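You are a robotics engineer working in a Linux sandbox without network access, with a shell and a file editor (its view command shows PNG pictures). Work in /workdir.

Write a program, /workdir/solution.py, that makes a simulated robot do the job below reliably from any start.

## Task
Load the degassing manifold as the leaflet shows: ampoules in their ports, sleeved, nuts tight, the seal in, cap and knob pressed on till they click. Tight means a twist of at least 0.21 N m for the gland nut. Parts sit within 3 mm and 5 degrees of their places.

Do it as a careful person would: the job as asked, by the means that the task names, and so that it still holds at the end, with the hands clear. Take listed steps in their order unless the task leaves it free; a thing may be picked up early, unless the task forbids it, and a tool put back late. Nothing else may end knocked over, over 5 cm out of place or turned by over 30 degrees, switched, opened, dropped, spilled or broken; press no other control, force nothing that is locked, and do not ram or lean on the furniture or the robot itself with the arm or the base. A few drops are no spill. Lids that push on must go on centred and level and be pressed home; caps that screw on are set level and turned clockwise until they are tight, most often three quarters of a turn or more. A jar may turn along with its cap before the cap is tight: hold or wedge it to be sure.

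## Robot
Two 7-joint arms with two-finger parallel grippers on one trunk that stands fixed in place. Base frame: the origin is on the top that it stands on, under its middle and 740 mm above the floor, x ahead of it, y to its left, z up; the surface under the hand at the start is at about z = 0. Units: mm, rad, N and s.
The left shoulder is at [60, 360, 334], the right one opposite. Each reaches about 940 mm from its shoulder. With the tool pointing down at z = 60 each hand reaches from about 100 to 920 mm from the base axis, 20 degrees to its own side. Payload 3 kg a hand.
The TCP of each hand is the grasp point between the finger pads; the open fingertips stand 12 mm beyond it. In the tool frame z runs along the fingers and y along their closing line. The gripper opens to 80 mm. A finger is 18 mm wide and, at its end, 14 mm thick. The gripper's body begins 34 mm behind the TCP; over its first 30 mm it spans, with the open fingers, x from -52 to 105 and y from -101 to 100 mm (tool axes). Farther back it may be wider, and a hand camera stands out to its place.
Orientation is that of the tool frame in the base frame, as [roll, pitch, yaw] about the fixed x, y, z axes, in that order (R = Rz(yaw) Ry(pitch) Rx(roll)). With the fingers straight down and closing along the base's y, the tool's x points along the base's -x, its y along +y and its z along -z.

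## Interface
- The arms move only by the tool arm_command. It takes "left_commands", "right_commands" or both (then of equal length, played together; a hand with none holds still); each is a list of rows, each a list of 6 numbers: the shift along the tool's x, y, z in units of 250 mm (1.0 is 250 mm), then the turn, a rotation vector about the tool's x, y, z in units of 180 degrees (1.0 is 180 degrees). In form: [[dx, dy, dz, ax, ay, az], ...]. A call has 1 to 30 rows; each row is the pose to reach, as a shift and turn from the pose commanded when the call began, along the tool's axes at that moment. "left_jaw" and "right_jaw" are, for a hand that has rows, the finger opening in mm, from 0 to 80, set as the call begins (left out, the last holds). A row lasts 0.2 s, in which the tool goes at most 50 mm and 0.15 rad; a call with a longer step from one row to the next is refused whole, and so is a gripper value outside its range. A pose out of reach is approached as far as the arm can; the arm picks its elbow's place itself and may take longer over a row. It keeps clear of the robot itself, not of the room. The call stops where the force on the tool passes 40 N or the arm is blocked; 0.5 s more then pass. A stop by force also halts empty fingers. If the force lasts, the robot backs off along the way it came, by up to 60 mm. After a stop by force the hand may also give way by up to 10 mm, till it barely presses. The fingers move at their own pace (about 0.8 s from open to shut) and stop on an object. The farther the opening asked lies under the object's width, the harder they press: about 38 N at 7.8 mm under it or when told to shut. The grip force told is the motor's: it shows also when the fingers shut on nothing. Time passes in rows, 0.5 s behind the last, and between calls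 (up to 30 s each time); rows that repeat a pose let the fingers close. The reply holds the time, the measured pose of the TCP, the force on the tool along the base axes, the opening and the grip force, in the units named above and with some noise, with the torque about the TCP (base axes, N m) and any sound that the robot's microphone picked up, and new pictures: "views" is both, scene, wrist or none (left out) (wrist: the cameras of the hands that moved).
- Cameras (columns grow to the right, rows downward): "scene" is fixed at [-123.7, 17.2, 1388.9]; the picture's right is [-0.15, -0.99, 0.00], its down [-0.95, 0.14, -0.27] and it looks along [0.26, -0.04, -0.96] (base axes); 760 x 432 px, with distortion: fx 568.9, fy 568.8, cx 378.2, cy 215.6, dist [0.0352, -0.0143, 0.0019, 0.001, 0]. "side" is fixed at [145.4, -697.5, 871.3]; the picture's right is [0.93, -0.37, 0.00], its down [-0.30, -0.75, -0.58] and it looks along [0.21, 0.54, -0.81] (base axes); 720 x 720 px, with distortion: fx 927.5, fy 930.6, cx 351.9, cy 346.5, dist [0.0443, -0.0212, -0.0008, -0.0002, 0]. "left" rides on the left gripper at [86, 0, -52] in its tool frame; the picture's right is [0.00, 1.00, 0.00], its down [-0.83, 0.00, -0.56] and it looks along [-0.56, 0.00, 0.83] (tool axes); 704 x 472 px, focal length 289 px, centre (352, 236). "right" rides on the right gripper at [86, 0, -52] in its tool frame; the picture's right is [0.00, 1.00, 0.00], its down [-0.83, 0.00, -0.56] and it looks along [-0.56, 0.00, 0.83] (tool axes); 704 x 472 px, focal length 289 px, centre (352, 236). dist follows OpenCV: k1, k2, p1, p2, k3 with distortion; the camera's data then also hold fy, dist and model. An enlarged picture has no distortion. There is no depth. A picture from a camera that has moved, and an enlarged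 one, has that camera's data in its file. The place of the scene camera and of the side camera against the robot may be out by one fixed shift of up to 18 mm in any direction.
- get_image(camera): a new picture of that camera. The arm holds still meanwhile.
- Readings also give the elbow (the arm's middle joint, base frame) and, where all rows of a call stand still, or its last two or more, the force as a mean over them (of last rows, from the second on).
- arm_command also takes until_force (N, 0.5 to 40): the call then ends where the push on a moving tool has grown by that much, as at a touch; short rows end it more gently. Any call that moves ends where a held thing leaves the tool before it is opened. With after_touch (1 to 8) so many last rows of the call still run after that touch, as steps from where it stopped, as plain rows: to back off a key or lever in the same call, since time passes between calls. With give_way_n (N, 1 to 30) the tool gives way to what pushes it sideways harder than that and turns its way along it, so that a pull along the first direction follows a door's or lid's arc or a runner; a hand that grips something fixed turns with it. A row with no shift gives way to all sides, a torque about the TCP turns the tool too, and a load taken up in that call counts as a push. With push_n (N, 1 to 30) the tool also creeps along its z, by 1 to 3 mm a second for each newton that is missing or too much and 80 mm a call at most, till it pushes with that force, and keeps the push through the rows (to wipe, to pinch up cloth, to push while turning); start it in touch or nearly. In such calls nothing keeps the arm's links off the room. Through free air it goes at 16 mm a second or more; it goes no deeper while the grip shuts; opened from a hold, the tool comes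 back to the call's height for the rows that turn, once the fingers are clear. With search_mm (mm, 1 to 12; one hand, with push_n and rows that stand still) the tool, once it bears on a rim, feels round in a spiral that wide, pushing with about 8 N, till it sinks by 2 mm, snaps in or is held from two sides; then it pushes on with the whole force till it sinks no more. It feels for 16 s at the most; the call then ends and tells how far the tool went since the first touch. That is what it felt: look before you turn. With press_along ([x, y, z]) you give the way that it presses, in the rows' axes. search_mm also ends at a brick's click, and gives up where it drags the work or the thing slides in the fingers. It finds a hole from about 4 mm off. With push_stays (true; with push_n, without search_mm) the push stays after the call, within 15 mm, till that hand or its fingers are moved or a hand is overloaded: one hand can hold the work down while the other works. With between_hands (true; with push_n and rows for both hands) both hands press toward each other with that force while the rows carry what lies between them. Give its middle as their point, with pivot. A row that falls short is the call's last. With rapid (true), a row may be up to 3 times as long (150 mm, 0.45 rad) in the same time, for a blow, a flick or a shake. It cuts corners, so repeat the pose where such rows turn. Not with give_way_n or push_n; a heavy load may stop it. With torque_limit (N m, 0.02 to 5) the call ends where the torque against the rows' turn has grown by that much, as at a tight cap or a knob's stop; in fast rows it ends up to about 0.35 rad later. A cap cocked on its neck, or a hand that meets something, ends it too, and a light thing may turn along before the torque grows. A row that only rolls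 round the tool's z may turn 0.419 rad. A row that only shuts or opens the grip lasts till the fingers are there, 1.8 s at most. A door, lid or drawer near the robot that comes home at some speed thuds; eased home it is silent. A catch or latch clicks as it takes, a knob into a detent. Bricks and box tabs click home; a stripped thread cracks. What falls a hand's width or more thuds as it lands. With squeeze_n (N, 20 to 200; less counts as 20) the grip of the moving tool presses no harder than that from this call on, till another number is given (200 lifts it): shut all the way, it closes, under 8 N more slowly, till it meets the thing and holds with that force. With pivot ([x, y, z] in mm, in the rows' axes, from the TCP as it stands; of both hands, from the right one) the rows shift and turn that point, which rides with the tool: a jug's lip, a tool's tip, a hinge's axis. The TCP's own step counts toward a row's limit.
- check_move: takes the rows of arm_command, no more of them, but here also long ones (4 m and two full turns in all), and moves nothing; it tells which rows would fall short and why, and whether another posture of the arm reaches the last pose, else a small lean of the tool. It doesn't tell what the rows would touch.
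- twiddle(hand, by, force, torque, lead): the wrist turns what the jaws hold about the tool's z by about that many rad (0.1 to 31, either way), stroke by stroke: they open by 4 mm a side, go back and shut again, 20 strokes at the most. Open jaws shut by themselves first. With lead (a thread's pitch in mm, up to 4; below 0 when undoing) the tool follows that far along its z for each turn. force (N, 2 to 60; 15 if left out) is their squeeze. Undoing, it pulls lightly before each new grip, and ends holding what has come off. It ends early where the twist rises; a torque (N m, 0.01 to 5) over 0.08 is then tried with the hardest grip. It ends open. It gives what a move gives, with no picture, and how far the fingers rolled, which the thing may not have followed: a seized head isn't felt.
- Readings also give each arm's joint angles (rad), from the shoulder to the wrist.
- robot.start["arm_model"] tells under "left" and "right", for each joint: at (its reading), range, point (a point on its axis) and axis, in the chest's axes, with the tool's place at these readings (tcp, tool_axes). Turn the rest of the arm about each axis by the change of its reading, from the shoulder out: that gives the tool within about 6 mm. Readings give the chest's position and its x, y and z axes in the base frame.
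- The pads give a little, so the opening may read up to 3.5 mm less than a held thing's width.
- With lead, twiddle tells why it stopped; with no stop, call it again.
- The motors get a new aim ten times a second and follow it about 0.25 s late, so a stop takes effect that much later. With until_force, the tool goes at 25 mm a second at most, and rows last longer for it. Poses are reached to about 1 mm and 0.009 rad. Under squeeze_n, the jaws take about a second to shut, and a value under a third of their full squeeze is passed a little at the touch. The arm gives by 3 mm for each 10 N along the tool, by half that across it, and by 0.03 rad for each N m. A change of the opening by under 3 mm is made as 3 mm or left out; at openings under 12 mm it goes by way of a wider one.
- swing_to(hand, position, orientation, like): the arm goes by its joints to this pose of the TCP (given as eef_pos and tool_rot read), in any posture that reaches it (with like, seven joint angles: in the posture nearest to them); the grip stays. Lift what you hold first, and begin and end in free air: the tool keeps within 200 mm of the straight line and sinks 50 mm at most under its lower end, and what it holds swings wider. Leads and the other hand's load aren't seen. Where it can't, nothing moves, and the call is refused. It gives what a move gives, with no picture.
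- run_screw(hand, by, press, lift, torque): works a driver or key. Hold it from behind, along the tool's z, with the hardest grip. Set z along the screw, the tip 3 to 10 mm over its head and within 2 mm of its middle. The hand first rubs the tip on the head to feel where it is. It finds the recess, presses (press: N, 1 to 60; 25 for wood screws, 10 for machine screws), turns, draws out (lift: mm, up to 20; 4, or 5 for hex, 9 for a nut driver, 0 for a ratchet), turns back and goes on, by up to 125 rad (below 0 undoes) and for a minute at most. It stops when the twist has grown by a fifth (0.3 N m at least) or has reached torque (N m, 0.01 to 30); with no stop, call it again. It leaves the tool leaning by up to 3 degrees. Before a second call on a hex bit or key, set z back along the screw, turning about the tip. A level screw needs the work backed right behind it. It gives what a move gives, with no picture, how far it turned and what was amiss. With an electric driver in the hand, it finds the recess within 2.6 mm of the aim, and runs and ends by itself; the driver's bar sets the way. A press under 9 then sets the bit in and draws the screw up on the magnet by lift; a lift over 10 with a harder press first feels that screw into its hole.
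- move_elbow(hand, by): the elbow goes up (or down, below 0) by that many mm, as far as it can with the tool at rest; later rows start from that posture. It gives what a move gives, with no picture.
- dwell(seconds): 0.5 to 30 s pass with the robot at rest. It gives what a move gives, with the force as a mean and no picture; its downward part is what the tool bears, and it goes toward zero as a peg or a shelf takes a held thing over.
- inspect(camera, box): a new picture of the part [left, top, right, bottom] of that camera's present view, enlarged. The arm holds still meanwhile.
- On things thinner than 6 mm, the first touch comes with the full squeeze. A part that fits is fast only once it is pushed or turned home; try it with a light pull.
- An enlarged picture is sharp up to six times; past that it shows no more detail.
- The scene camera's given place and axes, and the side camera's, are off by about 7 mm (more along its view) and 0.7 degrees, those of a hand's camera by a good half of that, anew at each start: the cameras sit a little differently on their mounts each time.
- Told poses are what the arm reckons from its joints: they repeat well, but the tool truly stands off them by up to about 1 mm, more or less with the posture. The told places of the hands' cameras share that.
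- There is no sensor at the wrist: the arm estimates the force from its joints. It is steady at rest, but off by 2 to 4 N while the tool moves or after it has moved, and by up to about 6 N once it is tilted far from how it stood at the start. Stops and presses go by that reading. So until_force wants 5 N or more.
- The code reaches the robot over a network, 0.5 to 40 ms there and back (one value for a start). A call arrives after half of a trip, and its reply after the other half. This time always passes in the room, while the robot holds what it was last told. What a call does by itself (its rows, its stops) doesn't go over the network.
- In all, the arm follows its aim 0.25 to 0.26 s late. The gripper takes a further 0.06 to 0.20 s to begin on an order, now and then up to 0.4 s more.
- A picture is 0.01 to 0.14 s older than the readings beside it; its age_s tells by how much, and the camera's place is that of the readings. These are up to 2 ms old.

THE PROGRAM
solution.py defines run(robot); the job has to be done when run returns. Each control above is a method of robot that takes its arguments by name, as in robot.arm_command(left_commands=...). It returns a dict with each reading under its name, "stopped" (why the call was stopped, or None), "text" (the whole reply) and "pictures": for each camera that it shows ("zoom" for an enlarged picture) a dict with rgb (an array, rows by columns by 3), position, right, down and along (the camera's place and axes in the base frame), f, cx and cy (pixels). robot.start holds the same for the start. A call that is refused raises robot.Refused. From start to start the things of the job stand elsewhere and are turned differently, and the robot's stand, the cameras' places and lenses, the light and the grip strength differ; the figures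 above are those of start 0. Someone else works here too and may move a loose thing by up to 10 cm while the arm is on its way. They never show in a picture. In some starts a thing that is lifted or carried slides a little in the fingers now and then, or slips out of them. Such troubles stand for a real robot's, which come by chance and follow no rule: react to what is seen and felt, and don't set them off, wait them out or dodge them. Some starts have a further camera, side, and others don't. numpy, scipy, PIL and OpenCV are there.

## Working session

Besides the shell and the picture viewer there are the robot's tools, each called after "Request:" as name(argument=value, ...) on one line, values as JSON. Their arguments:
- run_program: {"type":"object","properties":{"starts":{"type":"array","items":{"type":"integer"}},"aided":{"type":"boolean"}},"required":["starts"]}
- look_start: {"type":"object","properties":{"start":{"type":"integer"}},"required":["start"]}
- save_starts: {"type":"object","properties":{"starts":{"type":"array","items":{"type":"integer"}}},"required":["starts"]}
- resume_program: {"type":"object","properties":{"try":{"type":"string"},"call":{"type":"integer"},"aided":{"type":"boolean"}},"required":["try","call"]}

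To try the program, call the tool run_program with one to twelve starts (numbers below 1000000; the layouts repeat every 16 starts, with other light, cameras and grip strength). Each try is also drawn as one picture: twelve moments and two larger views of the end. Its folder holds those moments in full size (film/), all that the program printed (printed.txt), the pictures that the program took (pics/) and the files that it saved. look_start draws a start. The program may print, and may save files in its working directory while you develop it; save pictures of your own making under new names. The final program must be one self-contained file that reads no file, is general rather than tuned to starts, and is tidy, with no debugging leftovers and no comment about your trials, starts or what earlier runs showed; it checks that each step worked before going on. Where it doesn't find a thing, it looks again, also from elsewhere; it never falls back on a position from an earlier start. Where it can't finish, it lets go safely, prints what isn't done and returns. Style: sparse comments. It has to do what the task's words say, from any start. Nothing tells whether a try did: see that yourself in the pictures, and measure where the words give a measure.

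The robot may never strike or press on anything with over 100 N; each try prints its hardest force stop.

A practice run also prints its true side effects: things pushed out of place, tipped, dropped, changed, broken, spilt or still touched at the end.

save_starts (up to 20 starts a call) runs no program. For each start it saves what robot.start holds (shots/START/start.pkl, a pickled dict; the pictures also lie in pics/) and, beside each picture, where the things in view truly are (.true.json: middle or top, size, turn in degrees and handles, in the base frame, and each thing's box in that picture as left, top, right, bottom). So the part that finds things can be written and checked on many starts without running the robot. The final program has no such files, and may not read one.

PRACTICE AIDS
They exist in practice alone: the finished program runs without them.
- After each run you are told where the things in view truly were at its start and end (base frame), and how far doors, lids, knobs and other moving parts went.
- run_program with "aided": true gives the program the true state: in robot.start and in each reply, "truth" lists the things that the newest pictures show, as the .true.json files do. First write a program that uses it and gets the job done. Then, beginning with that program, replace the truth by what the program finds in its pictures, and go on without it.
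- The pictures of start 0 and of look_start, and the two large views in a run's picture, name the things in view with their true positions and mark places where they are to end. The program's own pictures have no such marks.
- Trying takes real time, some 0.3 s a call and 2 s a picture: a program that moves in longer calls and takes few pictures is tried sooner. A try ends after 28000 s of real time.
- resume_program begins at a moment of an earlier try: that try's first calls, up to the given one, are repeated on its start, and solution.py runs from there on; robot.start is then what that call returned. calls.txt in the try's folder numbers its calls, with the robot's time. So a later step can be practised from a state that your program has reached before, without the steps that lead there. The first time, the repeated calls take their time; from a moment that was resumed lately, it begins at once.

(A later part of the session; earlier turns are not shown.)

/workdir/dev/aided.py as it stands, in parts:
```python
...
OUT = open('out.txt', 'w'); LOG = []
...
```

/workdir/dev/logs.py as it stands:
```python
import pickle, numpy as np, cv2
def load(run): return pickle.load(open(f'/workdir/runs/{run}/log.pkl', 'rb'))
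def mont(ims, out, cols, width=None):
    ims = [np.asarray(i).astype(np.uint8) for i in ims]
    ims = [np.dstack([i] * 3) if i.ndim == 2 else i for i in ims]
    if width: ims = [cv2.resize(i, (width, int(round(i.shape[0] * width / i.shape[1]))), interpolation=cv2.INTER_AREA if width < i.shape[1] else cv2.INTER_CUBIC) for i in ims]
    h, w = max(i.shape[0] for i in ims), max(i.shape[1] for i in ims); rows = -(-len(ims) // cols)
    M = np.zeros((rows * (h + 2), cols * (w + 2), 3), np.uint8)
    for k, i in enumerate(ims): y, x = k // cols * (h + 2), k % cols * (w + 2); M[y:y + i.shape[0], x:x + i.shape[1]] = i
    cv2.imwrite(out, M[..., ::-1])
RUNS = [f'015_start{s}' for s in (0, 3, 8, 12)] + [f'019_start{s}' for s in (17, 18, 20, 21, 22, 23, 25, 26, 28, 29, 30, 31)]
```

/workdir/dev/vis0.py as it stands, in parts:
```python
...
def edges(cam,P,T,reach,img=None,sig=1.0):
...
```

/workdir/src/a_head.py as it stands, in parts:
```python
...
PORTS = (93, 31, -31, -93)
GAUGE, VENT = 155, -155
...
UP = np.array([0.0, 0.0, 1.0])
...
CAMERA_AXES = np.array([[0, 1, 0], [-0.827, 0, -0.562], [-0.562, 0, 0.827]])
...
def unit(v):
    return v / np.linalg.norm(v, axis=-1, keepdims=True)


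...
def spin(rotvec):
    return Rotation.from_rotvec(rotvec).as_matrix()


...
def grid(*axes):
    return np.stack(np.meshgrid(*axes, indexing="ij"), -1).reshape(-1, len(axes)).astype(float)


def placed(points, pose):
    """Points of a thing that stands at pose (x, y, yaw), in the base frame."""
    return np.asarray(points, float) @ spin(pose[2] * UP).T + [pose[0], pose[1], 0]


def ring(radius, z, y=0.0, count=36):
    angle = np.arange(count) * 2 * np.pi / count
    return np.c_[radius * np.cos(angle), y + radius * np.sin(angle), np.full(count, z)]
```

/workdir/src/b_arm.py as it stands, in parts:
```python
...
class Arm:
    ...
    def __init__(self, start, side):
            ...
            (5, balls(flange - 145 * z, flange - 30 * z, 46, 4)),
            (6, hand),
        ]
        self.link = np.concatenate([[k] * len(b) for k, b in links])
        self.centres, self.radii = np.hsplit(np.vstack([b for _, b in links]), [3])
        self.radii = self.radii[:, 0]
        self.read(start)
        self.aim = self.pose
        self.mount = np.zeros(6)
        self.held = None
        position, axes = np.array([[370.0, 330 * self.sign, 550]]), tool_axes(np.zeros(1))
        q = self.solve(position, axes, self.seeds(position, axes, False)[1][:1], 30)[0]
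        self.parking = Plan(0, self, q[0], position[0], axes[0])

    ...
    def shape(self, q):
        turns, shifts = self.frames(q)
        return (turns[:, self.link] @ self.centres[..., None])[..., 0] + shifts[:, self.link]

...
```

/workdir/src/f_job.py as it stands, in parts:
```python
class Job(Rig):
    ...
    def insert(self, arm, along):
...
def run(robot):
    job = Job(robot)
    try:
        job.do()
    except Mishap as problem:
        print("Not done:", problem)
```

View /tmp/m.png

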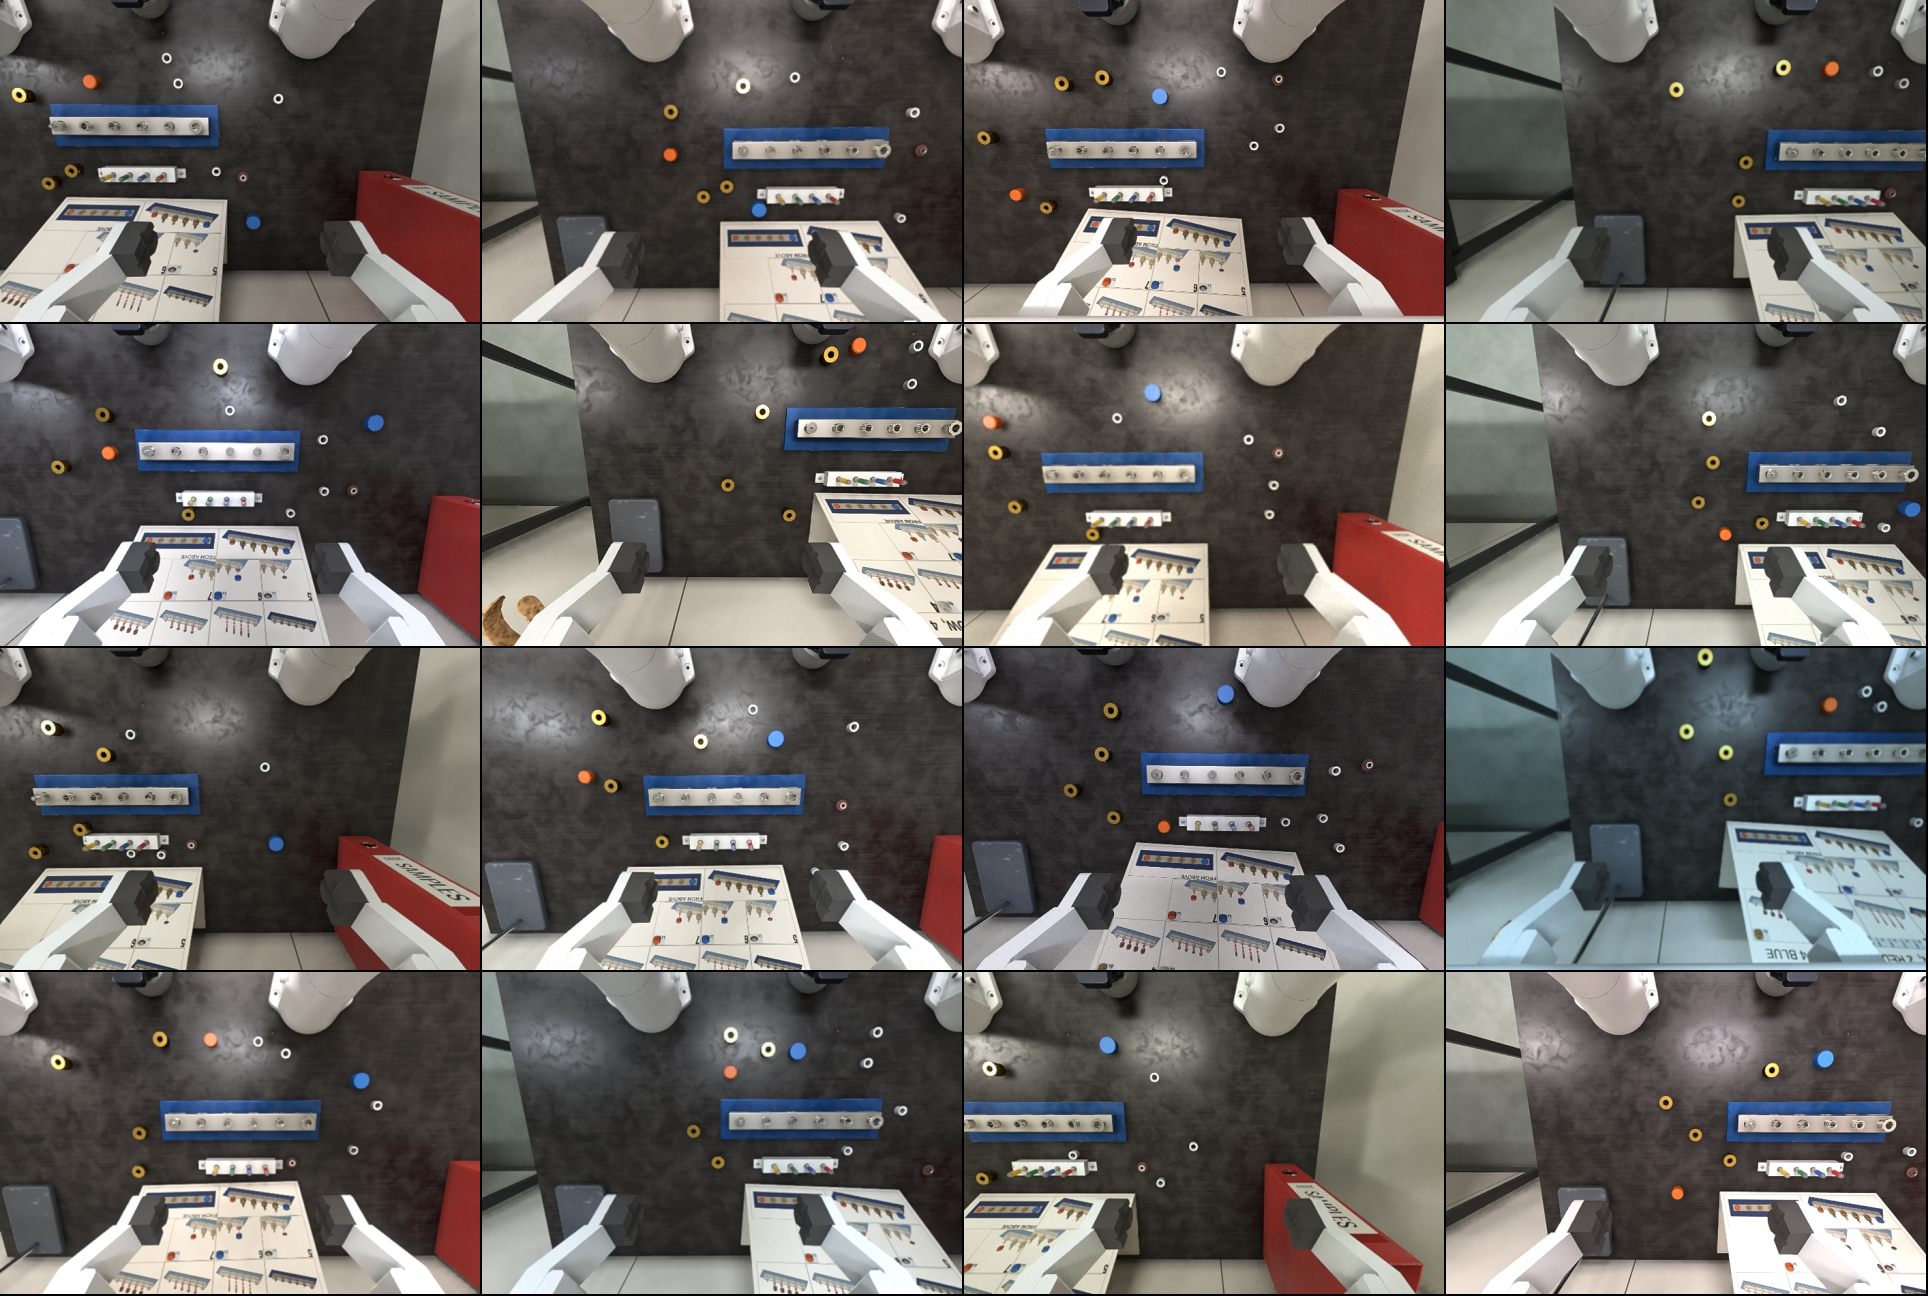

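```bash
cd /workdir && cat > src/c_view.py <<'EOF'
# Hue and its spread in degrees, and the least saturation.
HUES = {"blue": (215, 22, 0.3), "green": (140, 35, 0.25), "yellow": (47, 14, 0.3), "brass": (46, 18, 0.2),
        "orange": (19, 13, 0.35), "red": (355, 16, 0.35), "brown": (5, 24, 0.16)}


def ramp(value, low, high):
    return np.clip((value - low) / (high - low), 0, 1)


def colour_cast(picture):
    """The colour that white things have in a picture of the whole bench."""
    pixels = np.reshape(picture["rgb"], (-1, 3)).astype(float)
    pixels = pixels[pixels.max(1) < 250]
    white = np.median(pixels[pixels.min(1) > np.percentile(pixels.min(1), 85)], axis=0)
    return white / white.mean()


class View:
    """A hand camera's picture, and where it was taken from."""

    def __init__(self, picture, arm):
        raw = np.asarray(picture["rgb"], np.float32)
        self.rgb = cv2.GaussianBlur(np.minimum(raw / np.float32(arm.cast), 255 / arm.cast.max()), (0, 0), 0.7)
        self.f, self.centre = picture["f"], np.array([picture["cx"], picture["cy"]]) - 0.5
        self.told_position = np.array(picture["position"], float)
        self.told_axes = Rotation.from_matrix([picture["right"], picture["down"], picture["along"]]).as_matrix()
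        self.tool, self.opening = arm.pose, arm.width
        self.correct(arm.mount)
        self.maps = {}

    def correct(self, mount):
        """Takes in the camera's error on its mount: a shift and a turn in its own axes."""
        self.position = self.told_position + mount[:3] @ self.told_axes
        self.axes = spin(mount[3:]).T @ self.told_axes

    def depth(self, points):
        return (points - self.position) @ self.axes[2]

    def project(self, points):
        local = (points - self.position) @ self.axes.T
        return self.f * local[..., :2] / np.maximum(local[..., 2:], 1) + self.centre

    def read(self, image, pixels):
        """The image's values between its pixels; zero outside."""
        flat = np.clip(pixels.reshape(-1, 2), -9, 9999).astype(np.float32)
        padded = np.resize(flat, (len(flat) // 1000 + 1, 1000, 2))
        values = cv2.remap(image, padded, None, cv2.INTER_LINEAR).reshape(-1, *image.shape[2:])
        return values[:len(flat)].reshape(pixels.shape[:-1] + image.shape[2:])

    def colour(self, name):
        """How much each pixel looks that colour, from 0 to 1."""
        if name not in self.maps:
            hue, saturation, value = cv2.split(cv2.cvtColor(self.rgb.astype(np.float32), cv2.COLOR_RGB2HSV))
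            saturation = saturation * value / (value + 15)
            if name == "white":
                self.maps[name] = ramp(value / np.percentile(value, 97), 0.4, 0.6) * ramp(saturation, 0.35, 0.25)
            else:
                middle, spread, least = HUES[name]
                off = abs((hue - middle + 180) % 360 - 180)
                self.maps[name] = ramp(off, spread + 4, spread - 4) * ramp(saturation, least - 0.05, least + 0.1)
        return self.maps[name].astype(np.float32)

    def cover(self, solids, margin=0):
        """The part of the picture that convex solids, given by their corners, take up."""
        mask = np.zeros(self.rgb.shape[:2], np.uint8)
        for corners in solids:
            depth = self.depth(corners)
            ahead, behind = corners[depth > 20], corners[depth <= 20]
            share = (20 - self.depth(behind)) / (self.depth(ahead)[:, None] - self.depth(behind))
            cut = behind + share[..., None] * (ahead[:, None] - behind)
            if len(ahead):
                pixels = self.project(np.vstack([ahead, cut.reshape(-1, 3)]))
                cv2.fillConvexPoly(mask, cv2.convexHull(np.int32(np.round(pixels))), 1)
        return cv2.dilate(mask, np.ones((2 * margin + 1,) * 2)).astype(np.float32)

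    def fingers(self):
        half, (tcp, axes) = self.opening / 2, self.tool
        tip = grid([-9.5, 9.5], [half - 1, half + 15], [13, -10])
        root = np.vstack([tip[1::2], grid([-13, 13], [half + 8, half + 34], [-36])])
        solids = [part * [1, side, 1] for part in (tip, root) for side in (-1, 1)] + [grid([-28, 28], [-104, 104], [-33, -40])]
        return [corners @ axes.T + tcp for corners in solids]

    def clear(self, solids=()):
        """The part of the picture that neither the fingers nor the solids hide."""
        mask = 1 - self.cover(self.fingers() + list(solids), 2)
        return cv2.erode(mask, np.ones((7, 7)), borderValue=0)

    def across(self, edges):
        """Where edge points lie in the picture, and the direction across each edge there."""
        pixels = self.project(edges[..., :3])
        along = unit(self.project(edges[..., :3] + 0.05 * edges[..., 3:]) - pixels + 1e-9)
        return pixels, along[..., ::-1] * [1, -1]

    def contrast(self, pixels, normals):
        """How sharply the colour changes along the normals, beyond what it changes across them."""
        if "slopes" not in self.maps:
            tone = np.sqrt(self.rgb + 10).astype(np.float32)
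            self.maps["slopes"] = [cv2.Sobel(tone, -1, k, 1 - k, scale=1 / 8) for k in (1, 0)]
        dx, dy = (self.read(slope, pixels) for slope in self.maps["slopes"])
        nx, ny = normals[..., :1], normals[..., 1:]
        return np.maximum(np.linalg.norm(dx * nx + dy * ny, axis=-1) - np.linalg.norm(dx * ny - dy * nx, axis=-1), 0)

    def nearest_edges(self, edges, reach):
        """For each edge point, the clearest edge within reach (mm) of it: its pixel, normal and weight."""
        pixels, normals = self.across(edges)
        steps = np.linspace(-1, 1, 41)
        scale = self.f / np.maximum(self.depth(edges[:, :3]), 30)
        offsets = np.maximum(reach * scale, 2)[:, None] * steps
        profile = self.contrast(pixels[:, None] + offsets[..., None] * normals[:, None], normals[:, None])
        peak = (profile[:, 1:-1] >= profile[:, :-2]) & (profile[:, 1:-1] > profile[:, 2:])
        merit = peak * np.sqrt(profile[:, 1:-1]) * (1 - 0.6 * steps[1:-1] ** 2)
        best = merit.argmax(1) + 1
        near = np.exp(-((offsets - np.take_along_axis(offsets, best[:, None], 1)) / 0.8) ** 2) * profile ** 2 + 1e-12
        offset = (near * offsets).sum(1) / near.sum(1)
        return pixels + offset[:, None] * normals, normals, ramp(merit.max(1), 0.25, 0.8)


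def fit_edges(views, model, values, leeway, reaches):
    """Adjusts values until the edges model(view, values) lie on edges in the views.

    Gives the values and the share of the edges that was found."""
    start = values = np.array(values, float)
    for reach in reaches:
        found = [view.nearest_edges(model(view, values), reach) for view in views]

        def misses(values):
            points = [model(view, values)[:, :3] for view in views]
            return np.concatenate([((view.project(p) - pixels) * normals).sum(1) * view.depth(p) / view.f
                                   for view, p, (pixels, normals, _) in zip(views, points, found)])

        weight = np.concatenate([w for _, _, w in found])
        error = lambda v: np.r_[weight * misses(v) / (0.25 * reach), (v - start) / leeway]
        values = least_squares(error, values, loss="cauchy", x_scale=leeway, max_nfev=8).x
    return values, np.mean(weight * (abs(misses(values)) < 0.6))


def line(a, b):
    """Points along a straight edge, each with its direction."""
    a, b = np.array(a, float), np.array(b, float)
    points = np.linspace(a, b, int(np.linalg.norm(b - a) / 4) + 3)[1:-1]
    return np.c_[points, np.broadcast_to(unit(b - a), points.shape)]


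def rim(radius, z, y=0.0, count=36):
    return np.c_[ring(radius, z, y, count), np.cross(UP, ring(1, 0, 0, count))]


def frame(half_x, half_y, z):
    corners = np.array([[-1, -1, 1], [1, -1, 1], [1, 1, 1], [-1, 1, 1], [-1, -1, 1]]) * [half_x, half_y, z]
    return np.vstack([line(a, b) for a, b in zip(corners, corners[1:])])


def moved(edges, axes, shift):
    return np.concatenate([edges[..., :3] @ axes.T + shift, edges[..., 3:] @ axes.T], -1)


EOF
python3 - <<'EOF'
s=open('/workdir/src/b_arm.py').read()
s=s.replace("self.mount = np.zeros(6)\n","self.mount, self.cast = np.zeros(6), np.ones(3)\n")
open('/workdir/src/b_arm.py','w').write(s)
EOF
cat >> dev/logs.py <<'EOF'
import runpy, types, sys
sys.path.insert(0, '/workdir/tmp')
np.set_printoptions(precision=2, suppress=True, linewidth=200)
def code():
    import glob
    G = {}; exec(compile(''.join(open(f).read() for f in sorted(glob.glob('/workdir/src/[a-z]_*.py'))), 'sol', 'exec'), G); return {k: v for k, v in G.items() if not k.startswith('__')}
MS = {0:(286,-50),1:(286,150),2:(236,150),3:(336,0),4:(336,0),8:(336,0),11:(336,0),13:(336,0),5:(336,150),6:(336,-100),7:(336,-200),14:(336,-200),9:(286,250),10:(236,200),12:(336,200),15:(336,100)}
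def true_m(run): return np.r_[MS[int(run.split('start')[1]) % 16], 0.0]
def fake(e, cast, mount=None): return types.SimpleNamespace(pose=e['pose'], width=e['width'], cast=cast, mount=np.zeros(6) if mount is None else mount, side=e['side'])
def draw(view, pts, scale=2, im=None, col=(0, 255, 0)):
    if im is None: im = cv2.resize(np.clip(view.rgb, 0, 255).astype(np.uint8), None, fx=scale, fy=scale, interpolation=cv2.INTER_CUBIC)
    for p in (view.project(pts[:, :3]) + 0.5) * scale - 0.5:
        if abs(p).max() < 1e4: cv2.circle(im, tuple(np.int32(np.round(p * 8))), 6, col, -1, cv2.LINE_AA, 3)
    return im
EOF
cat > tmp/v1.py <<'EOF'
import sys; sys.path.insert(0,'/workdir/dev'); from logs import *; globals().update(code())
import time
ims=[]; OUT={}
for r in RUNS:
    L=load(r)
    for side in ('left','right'):
        cast=colour_cast(next(e for e in L if e['side']==side)['pic'])
        V=[View(e['pic'],fake(e,cast)) for e in L if e['side']==side and e['by']=='calibrate']
        M=true_m(r); vals=np.r_[np.zeros(6),M+[3,-3,0.005]]
        base=np.vstack([frame(50,200,10),frame(20,180,38)]); rims=np.vstack([rim(10.25,54,y,24) for y in PORTS]+[rim(15,58,GAUGE),rim(12,52,VENT)])
        t=time.time()
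        for E,reaches in ((base,(10,6,4,2)),(np.vstack([base,rims]),(1.5,1,1))):
            keep={}
            for v in V:
                v.correct(vals[:6]); e=moved(E,spin(vals[8]*UP),np.r_[vals[6:8],0])
                block=placed(grid([-20,20],[-180,180],[10,38]),vals[6:])
                keep[v]=E[np.where(E[:,2]<20,v.read(v.clear([block]),v.project(e[:,:3])),v.read(v.clear(),v.project(e[:,:3])))>0.9]
            def model(v,x):
                v.correct(x[:6]); return moved(keep[v],spin(x[8]*UP),np.r_[x[6:8],0])
            vals,share=fit_edges(V,model,vals,np.array([5,5,5,.01,.01,.01,10,10,.05]),reaches)
        print(r,side,cast,vals[:3],vals[3:6]*1e3,vals[6:8]-M[:2],round(vals[8]*1e3,1),round(share,2),round(time.time()-t,1))
        OUT[r,side]=cast,vals
        if r in RUNS[:1]: ims+=[draw(v,model(v,vals)) for v in V[:2]]
mont(ims,'/tmp/m.png',2,960); pickle.dump(OUT,open('/tmp/cal.pkl','wb'))
EOF
python3 tmp/v1.py
```

```text
015_start0 left [1.03 1.   0.97] [0.16 3.59 6.39] [ 1.68  2.42 -0.19] [-0.25  0.24] 1.9 0.86 0.2
015_start0 right [1.02 1.   0.98] [2.55 7.78 2.19] [14.33  0.72  3.47] [ 1.99 -2.75] -11.4 0.53 0.2
015_start3 left [1.05 1.   0.95] [-5.58 -1.97 -1.97] [  2.82  26.17 -58.17] [-4.38 -1.19] 63.4 0.86 0.2
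015_start3 right [1.06 1.   0.94] [-1.8   0.18  6.71] [ 8.39 -1.33 -1.  ] [ 1.53 -1.72] 11.2 0.83 0.1
015_start8 left [1.06 1.   0.94] [-1.19  1.85 -9.45] [ 8.12 -5.41 -2.9 ] [-0.64 -8.16] 2.3 0.65 0.1
015_start8 right [1.06 1.   0.95] [-0.12  2.55  2.85] [2.25 1.99 0.17] [-0.79 -1.46] 1.1 0.82 0.1
015_start12 left [1.04 1.02 0.94] [ 2.02  0.2  -0.23] [-1.49  0.12 -3.48] [ 0.83 -1.58] 3.0 0.83 0.1
015_start12 right [1.02 1.02 0.96] [-1.74  1.27  1.69] [14.41  0.62  0.55] [ 1.77 -0.74] -5.7 0.81 0.1
019_start17 left [1.01 0.99 1.  ] [ 2.66  3.65 -1.12] [ 5.93 -2.89 -0.05] [0.73 0.74] -8.0 0.82 0.1
019_start17 right [1.04 0.99 0.97] [ 1.04  2.62 -9.97] [-2.25 -4.24  0.4 ] [-0.93  0.89] -11.4 0.83 0.1
019_start18 left [1.03 1.02 0.95] [-1.07 -0.13 -0.1 ] [ 9.16 -4.18 -0.9 ] [0.41 0.77] -6.2 0.81 0.1
019_start18 right [1.05 1.01 0.94] [-1.77  2.91 -0.73] [-3.39 -1.46  2.02] [-1.74 -0.07] -5.7 0.84 0.2
019_start20 left [1.06 1.02 0.92] [-0.07  1.63 -2.45] [ 5.39  4.08 -1.43] [-0.29 -0.67] 6.4 0.83 0.1
019_start20 right [1.05 1.02 0.93] [ 2.34  0.94 -2.58] [-0.55  5.59  3.35] [ 1.52 -1.09] 6.2 0.84 0.1
019_start21 left [1.06 1.01 0.93] [2.08 0.2  0.76] [ 2.45 -2.42 -2.49] [-0.05  0.04] 4.3 0.8 0.1
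019_start21 right [1.02 1.02 0.96] [-0.18  0.48 -1.48] [ 1.87 -7.51  0.55] [-0.41  1.72] -4.2 0.84 0.1
019_start22 left [1.02 1.02 0.96] [0.84 3.81 5.83] [ 4.25 -2.95  0.49] [-0.44 -0.17] 3.4 0.85 0.1
019_start22 right [1.08 1.   0.91] [ 2.06 -1.58 -1.51] [13.92  1.29 -0.98] [ 0.27 -1.51] -2.5 0.78 0.1
019_start23 left [0.99 1.01 1.  ] [-2.81  0.04  3.91] [  1.69   2.76 -11.18] [ 0.1  -0.63] 7.0 0.83 0.1
019_start23 right [1.03 1.01 0.96] [-6.26  0.98 -1.4 ] [2.13 2.73 2.09] [1.58 1.21] 5.9 0.8 0.1
019_start25 left [1.01 0.99 1.  ] [0.76 2.49 6.45] [ 7.36 -3.4  -1.88] [ 1.5  -0.05] -9.1 0.86 0.1
019_start25 right [0.96 1.02 1.02] [-1.56 -0.86 -7.04] [2.1  3.11 2.42] [0.6  0.78] -3.0 0.83 0.1
019_start26 left [1.05 1.   0.95] [-1.15  3.19 -7.74] [ 0.36 10.21 -4.09] [-0.73  0.45] 7.0 0.84 0.2
019_start26 right [0.89 1.03 1.08] [ 0.9   4.26 -4.85] [5.06 4.63 5.04] [-0.56 -0.9 ] -4.2 0.82 0.1
019_start28 left [1.05 1.   0.94] [-1.28 -0.23 -3.72] [ 4.53  1.54 -3.03] [ 0.56 -0.54] 10.2 0.79 0.1
019_start28 right [1.05 1.02 0.94] [-2.14 -0.1   0.9 ] [1.97 4.02 0.59] [1.55 1.17] -2.4 0.85 0.1
019_start29 left [1.05 1.   0.95] [-3.41 -0.03 -5.92] [ 3.24  2.07 -6.5 ] [-0.48 -0.66] 8.3 0.84 0.1
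019_start29 right [1.   1.01 1.  ] [ 1.91  0.2  -1.19] [-1.39 -1.08  1.43] [ 1.89 -1.04] -0.2 0.82 0.1
019_start30 left [1.03 1.03 0.94] [-2.33  0.14 -2.17] [14.39  2.34 -4.8 ] [ 0.36 -0.49] 7.7 0.83 0.1
019_start30 right [1.07 1.01 0.91] [ 0.25 -1.95  1.94] [ 7.99 -2.2  -5.06] [-0.2   0.95] 1.9 0.81 0.1
019_start31 left [0.99 1.   1.01] [-1.33  1.62 -5.61] [ 3.05 -0.34 -8.45] [-0.18  0.04] 8.9 0.81 0.1
019_start31 right [1.05 0.99 0.95] [-2.58  0.05  1.6 ] [11.05  1.46 -4.62] [-0.63 -0.25] 3.7 0.83 0.2
```

View /tmp/m.png

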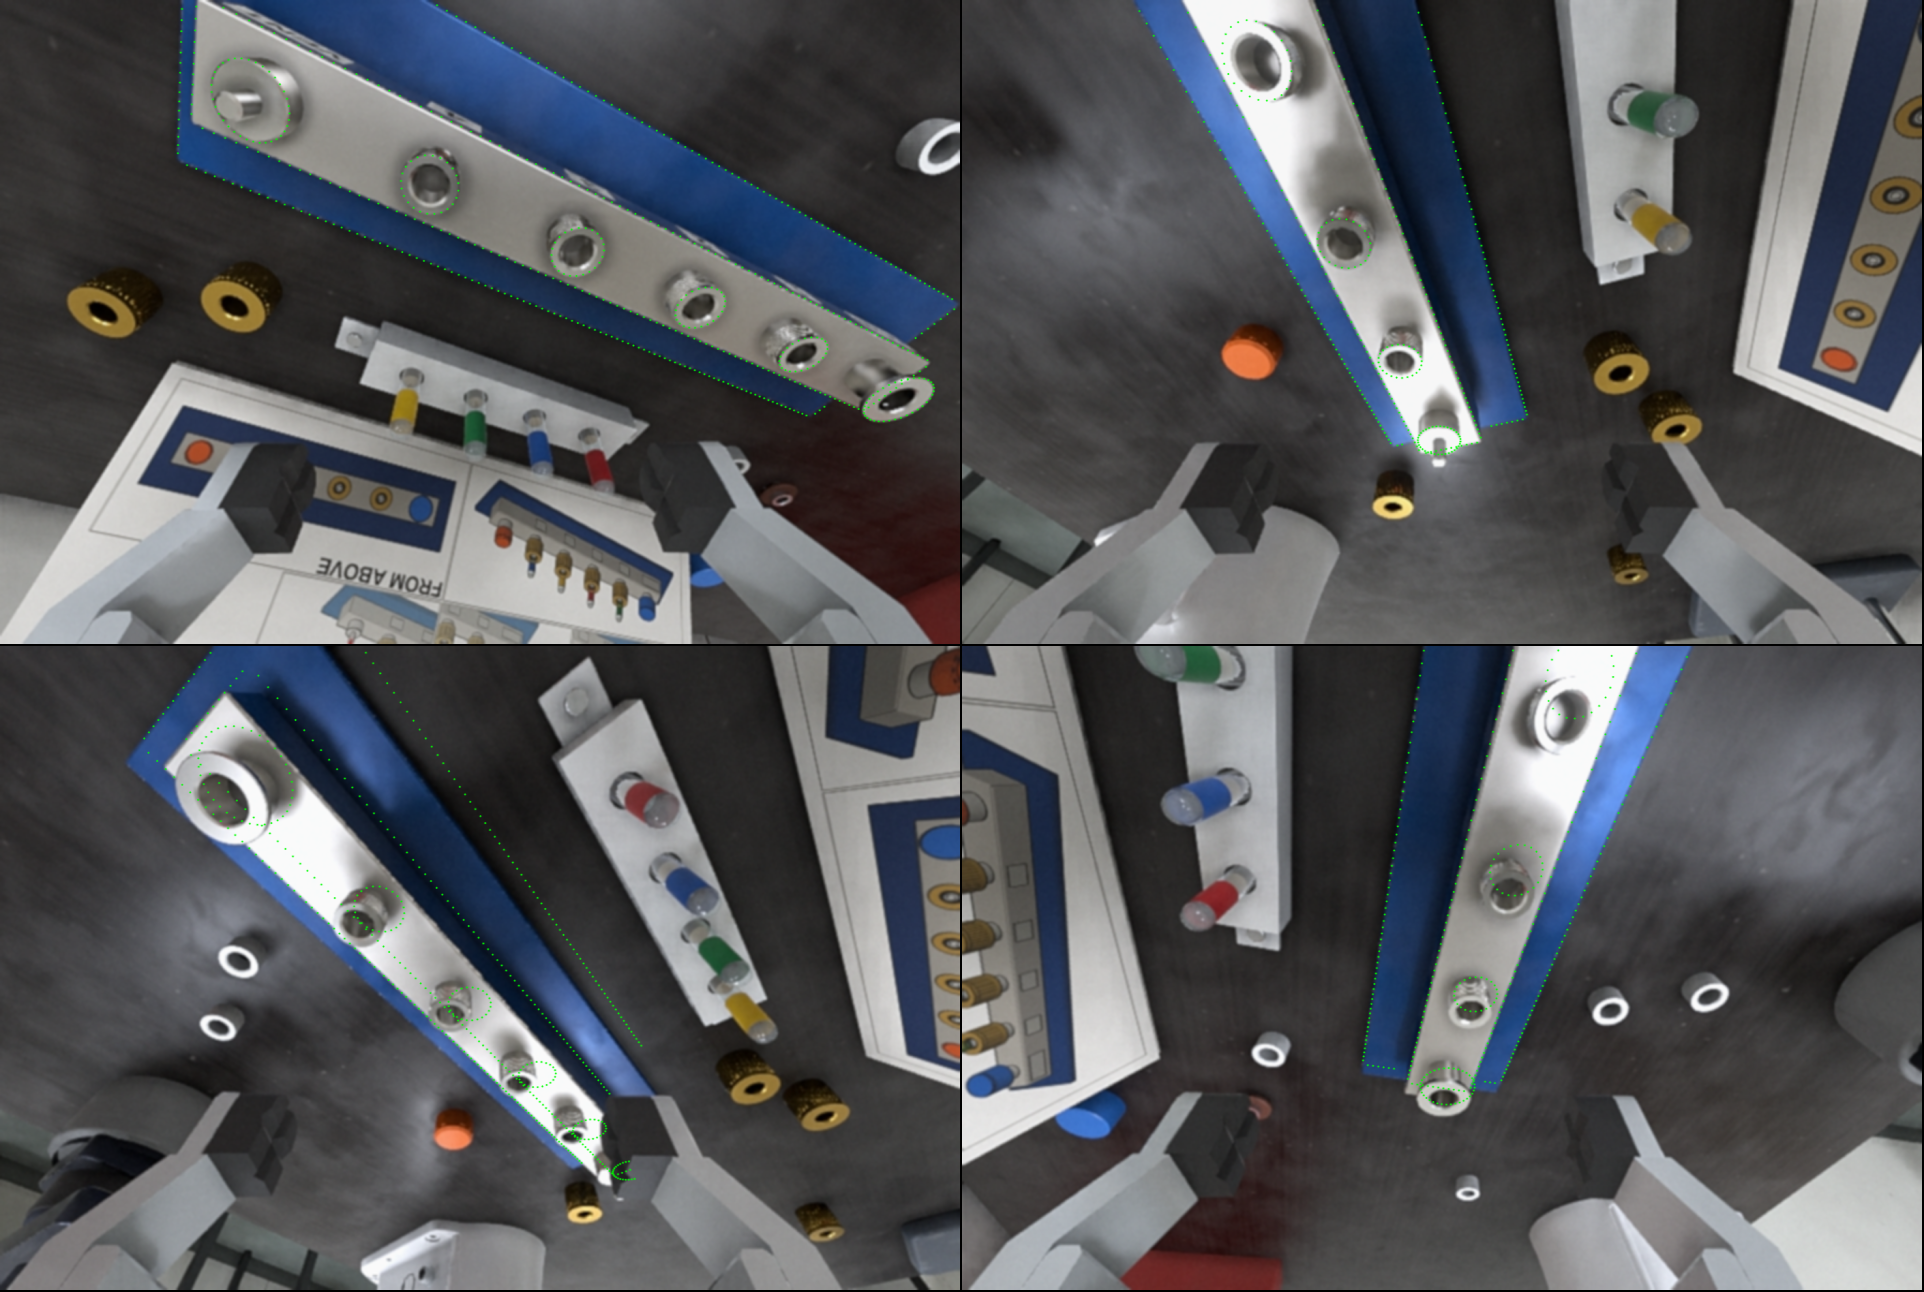

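```bash
cd /workdir && cat > tmp/v2.py <<'EOF'
import sys; sys.path.insert(0,'/workdir/dev'); from logs import *; globals().update(code())
from collections import defaultdict
D=defaultdict(list)
for r in RUNS:
    for e in load(r):
        p,R=e['pose']; pic=e['pic']; d=(np.array(pic['position'])-p)@R
        if abs(pic['f']-289)<1: A=np.array([pic['right'],pic['down'],pic['along']])@R; rot=Rotation.from_matrix(A@CAMERA_AXES.T).as_rotvec()*1e3
        else: rot=np.zeros(3)
        D[e['by'],abs(pic['f']-289)<1].append(np.r_[d,rot,pic['f'],pic['cx'],pic['cy']])
for k,v in D.items(): v=np.array(v); print(k,len(v),v.mean(0),'sd',v.std(0)[:6],'max',abs(v-v.mean(0)).max(0)[:6])
print(e['pic']['position'],e['pic']['right'])
EOF
python3 tmp/v2.py
```

```text
('survey', True) 32 [ 86.14   0.09 -51.49   0.05   0.42   0.13 289.3  352.   236.  ] sd [0.57 0.6  0.36 0.94 0.95 1.08] max [1.13 1.32 0.91 1.78 2.33 2.21]
('calibrate', True) 96 [ 86.41  -0.01 -51.48   0.24   0.08  -0.   289.3  352.   236.  ] sd [0.68 0.67 0.24 1.04 1.   0.99] max [1.57 1.39 0.52 2.92 2.69 2.67]
('survey', False) 64 [ 86.18   0.09 -51.49   0.     0.     0.   512.84 376.22 290.34] sd [0.63 0.65 0.33 0.   0.   0.  ] max [1.27 1.47 0.8  0.   0.   0.  ]
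('approach', True) 266 [ 86.34   0.14 -51.43   0.37  -0.01  -0.05 289.3  352.   236.  ] sd [0.69 0.68 0.3  1.02 1.03 1.02] max [1.64 1.71 0.95 2.38 3.09 2.9 ]
('insert', False) 392 [ 86.23   0.12 -51.44   0.     0.     0.   664.51 352.04 137.97] sd [0.71 0.69 0.25 0.   0.   0.  ] max [1.67 1.66 0.66 0.   0.   0.  ]
('locate', True) 10 [ 86.53  -0.12 -51.44   0.58  -0.06  -0.18 289.3  352.   236.  ] sd [0.67 0.56 0.2  0.83 1.02 0.67] max [1.22 1.18 0.48 1.26 1.72 1.42]
('recover', True) 43 [ 86.51   0.17 -51.63  -0.27   0.35  -0.26 289.3  352.   236.  ] sd [0.74 0.3  0.35 0.97 0.87 0.74] max [1.25 0.7  0.76 2.64 2.02 1.36]
[ 334.9 -141.6  158.1] [-1. -0. -0.]
```

```bash
cd /workdir && sed -i "s/D\[e\['by'\],abs(pic\['f'\]-289)<1\]/D[r,e['side']]/; s/for r in RUNS:/for r in RUNS[:3]:/" tmp/v2.py && python3 tmp/v2.py; python3 - <<'EOF'
import sys; sys.path.insert(0,'/workdir/dev'); from logs import *
L=load('015_start0'); 
for e in L[:8]: print({k:v for k,v in e['pic'].items() if k!='rgb'})
EOF
```

```text
('015_start0', 'left') 41 [ 86.67   0.16 -51.65   0.09   0.17   0.15 496.81 348.44 185.4 ] sd [0.27 0.35 0.17 0.53 0.49 0.51] max [0.66 0.69 0.42 1.66 1.7  1.99]
('015_start0', 'right') 20 [ 86.61   0.47 -51.23   0.23  -0.26   0.11 472.14 368.09 200.64] sd [0.54 0.84 0.16 0.78 0.49 0.63] max [1.04 1.85 0.31 1.78 1.03 1.78]
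('015_start3', 'left') 27 [ 86.53  -0.23 -51.61   0.19  -0.12   0.27 473.13 347.95 199.56] sd [0.35 0.3  0.16 0.57 0.44 0.39] max [0.77 0.8  0.43 1.82 1.   1.12]
('015_start3', 'right') 34 [ 87.17  -0.23 -51.31   0.09  -0.08   0.1  500.56 361.6  181.52] sd [0.73 0.53 0.17 0.44 0.45 0.4 ] max [1.58 1.11 0.48 1.02 1.48 1.28]
('015_start8', 'left') 22 [ 86.57   0.04 -51.77   0.2    0.68  -0.11 475.51 345.93 190.58] sd [0.25 0.22 0.16 0.93 0.87 0.49] max [0.55 0.56 0.35 2.27 1.95 1.65]
('015_start8', 'right') 37 [ 86.87   0.37 -51.46  -0.2    0.3   -0.6  506.84 360.47 186.22] sd [0.46 0.59 0.2  0.73 0.62 0.86] max [1.41 1.37 0.66 1.85 2.47 2.21]
[359.1 -71.1 158.5] [ 0.96 -0.26 -0.  ]
{'position': array([270.7, 200.3, 501.6]), 'right': array([-0.,  1.,  0.]), 'down': array([0.98, 0.  , 0.19]), 'along': array([ 0.19,  0.  , -0.98]), 'f': 289.3, 'cx': 352.0, 'cy': 236.0, 'age_s': 0.028}
{'position': array([ 269.9, -200.5,  500.9]), 'right': array([-0.,  1., -0.]), 'down': array([0.98, 0.  , 0.19]), 'along': array([ 0.19, -0.  , -0.98]), 'f': 289.3, 'cx': 352.0, 'cy': 236.0, 'age_s': 0.016}
{'position': array([366.7,  79.1, 201. ]), 'right': array([ 0.8, -0.6, -0. ]), 'down': array([-0.49, -0.66,  0.56]), 'along': array([-0.34, -0.45, -0.83]), 'f': 289.3, 'cx': 352.0, 'cy': 236.0, 'age_s': 0.033}
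{'position': array([332.3, -75.1, 200.8]), 'right': array([-0.98, -0.2 ,  0.  ]), 'down': array([-0.16,  0.81,  0.56]), 'along': array([-0.12,  0.55, -0.83]), 'f': 289.3, 'cx': 352.0, 'cy': 236.0, 'age_s': 0.036}
{'position': array([240.6,  52.8, 200.9]), 'right': array([ 0.5 ,  0.86, -0.  ]), 'down': array([ 0.72, -0.42,  0.56]), 'along': array([ 0.48, -0.28, -0.83]), 'f': 289.3, 'cx': 352.0, 'cy': 236.0, 'age_s': 0.027}
{'position': array([ 241.7, -151. ,  417.5]), 'right': array([-0.,  1.,  0.]), 'down': array([0.97, 0.  , 0.24]), 'along': array([ 0.24,  0.  , -0.97]), 'f': 482.4, 'cx': 511.3, 'cy': 393.6, 'age_s': 0.041}
{'position': array([ 241.7, -151. ,  417.5]), 'right': array([-0.,  1.,  0.]), 'down': array([0.97, 0.  , 0.24]), 'along': array([ 0.24,  0.  , -0.97]), 'f': 561.8, 'cx': 513.2, 'cy': 176.8, 'age_s': 0.014}
{'position': array([ 237.8, -145.8,  201.3]), 'right': array([-0.42,  0.91,  0.  ]), 'down': array([0.75, 0.35, 0.56]), 'along': array([ 0.51,  0.23, -0.83]), 'f': 289.3, 'cx': 352.0, 'cy': 236.0, 'age_s': 0.018}
```

```bash
cd /workdir && cat > tmp/v2.py <<'EOF'
import sys; sys.path.insert(0,'/workdir/dev'); from logs import *; globals().update(code())
for e in load('015_start3')[:34]:
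    if e['side']!='right': continue
    p,R=e['pose']; pic=e['pic']; d=(np.array(pic['position'])-p)@R
    A=np.array([pic['right'],pic['down'],pic['along']])@R; rot=Rotation.from_matrix(CAMERA_AXES.T@A).as_rotvec()*1e3
    print(e['by'],np.round(p),d,R@(d-[86.4,0,-51.5]),rot,e['q'][6])
EOF
python3 tmp/v2.py; cat start0/pics/000_left.json | head -c 600
```

```text
survey [ 330. -200.  420.] [ 85.62  -0.98 -51.52] [ 0.72 -0.98 -0.28] [-0.48  1.11  0.45] 0.422
calibrate [366.  60. 150.] [ 85.64   0.89 -51.26] [ 0.26 -1.14 -0.24] [ 0.31  1.1  -0.18] -3.044
calibrate [366.  60. 150.] [ 87.63  -0.19 -51.16] [ 0.43 -1.17 -0.34] [-0.18  0.58  1.08] -0.808
calibrate [366.  60. 150.] [ 85.67  -0.88 -51.2 ] [ 0.19 -1.13 -0.3 ] [0.55 0.11 0.88] 1.419
survey [ 316. -100.  340.] [ 85.59  -0.67 -51.4 ] [ 0.72 -0.67 -0.37] [-0.62 -0.41 -0.09] 0.609
survey [ 316. -100.  340.] [ 85.59  -0.67 -51.4 ] [ 0.72 -0.67 -0.37] [-0.62 -0.41 -0.09] 0.609
approach [235. 385.  72.] [ 87.67   0.24 -51.79] [ 0.73 -1.07 -0.29] [-0.64 -0.46 -0.31] -1.199
approach [456. -22. 105.] [ 87.12   0.25 -51.15] [ 0.33 -0.69 -0.35] [ 0.36 -0.61  1.12] -1.662
insert [336.  93. 130.] [ 87.33   0.18 -51.55] [ 0.53 -0.79  0.05] [-0.   -0.91  0.98] -1.325
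insert [336.  93. 137.] [ 87.41   0.11 -51.15] [ 0.63 -0.79 -0.35] [ 0.48 -0.95  0.77] -1.319
approach [456.  64. 105.] [ 87.98  -0.1  -51.54] [ 1.19 -1.04  0.04] [ 0.8  -0.93  1.61] -1.524
insert [336.  31. 130.] [ 87.55   0.16 -51.33] [ 0.43 -1.08 -0.17] [-0.62  0.94 -0.03] -1.121
insert [336.  31. 136.] [ 87.8   -0.36 -51.12] [ 1.01 -1.03 -0.37] [-0.35  0.58  1.18] -1.119
approach [456. -63. 105.] [ 87.4    0.48 -51.3 ] [ 0.37 -1.05 -0.2 ] [-0.92  0.93 -0.1 ] -1.707
insert [336. -31. 130.] [ 87.68   0.38 -51.1 ] [ 0.64 -1.17 -0.4 ] [0.65 0.95 0.02] -1.477
insert [336. -31. 137.] [ 87.58  -0.08 -51.48] [ 0.89 -0.78 -0.03] [ 0.78 -0.71  1.3 ] -1.48
approach [456.  21. 105.] [ 87.62   0.31 -51.24] [ 0.65 -1.08 -0.26] [ 0.3  -0.59 -0.26] -1.567
insert [336. -93. 130.] [ 87.65  -0.16 -51.32] [ 0.48 -1.17 -0.17] [-0.7   0.57  0.88] -1.063
insert [336. -93. 137.] [ 87.44  -0.52 -51.42] [ 0.78 -0.87 -0.07] [-0.71  0.61  0.87] -1.066
approach [ 540. -360.   72.] [ 86.98  -1.25 -51.3 ] [ 0.48 -1.29 -0.2 ] [ 0.64 -0.08 -0.06] -0.782
insert [336.  93. 145.] [ 87.58  -0.17 -51.33] [ 0.47 -1.1  -0.17] [-0.2   0.32 -0.71] -0.808
insert [335.  93. 137.] [ 87.44  -0.41 -51.13] [ 0.67 -0.9  -0.37] [ 0.02  0.26 -0.36] -0.799
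approach [253. 252.  71.] [ 87.62   0.34 -51.22] [ 0.32 -1.23 -0.27] [ 0.04  0.97 -0.49] -0.841
insert [336.  31. 145.] [ 87.82   0.07 -51.05] [ 0.65 -1.27 -0.45] [-0.08 -0.64 -0.29] -1.15
insert [336.  31. 137.] [ 87.31   0.35 -51.35] [ 0.15 -0.97 -0.15] [ 0.07 -0.77 -0.09] -1.129
approach [523. 264.  72.] [ 87.4   -0.67 -51.2 ] [ 0.67 -1.   -0.3 ] [-0.5  -0.11  1.34] -0.651
insert [336. -31. 144.] [ 87.91  -0.22 -51.02] [ 0.95 -1.19 -0.47] [-0.09  0.9   0.73] -1.215
{"position": [437.3, 171.7, 307.3], "right": [0.0005, 1.0, -0.0003], "down": [0.8274, -0.0002, 0.5616], "along": [0.5616, -0.0005, -0.8274], "f": 289.3, "cx": 352.0, "cy": 236.0, "age_s": 0.032}
```

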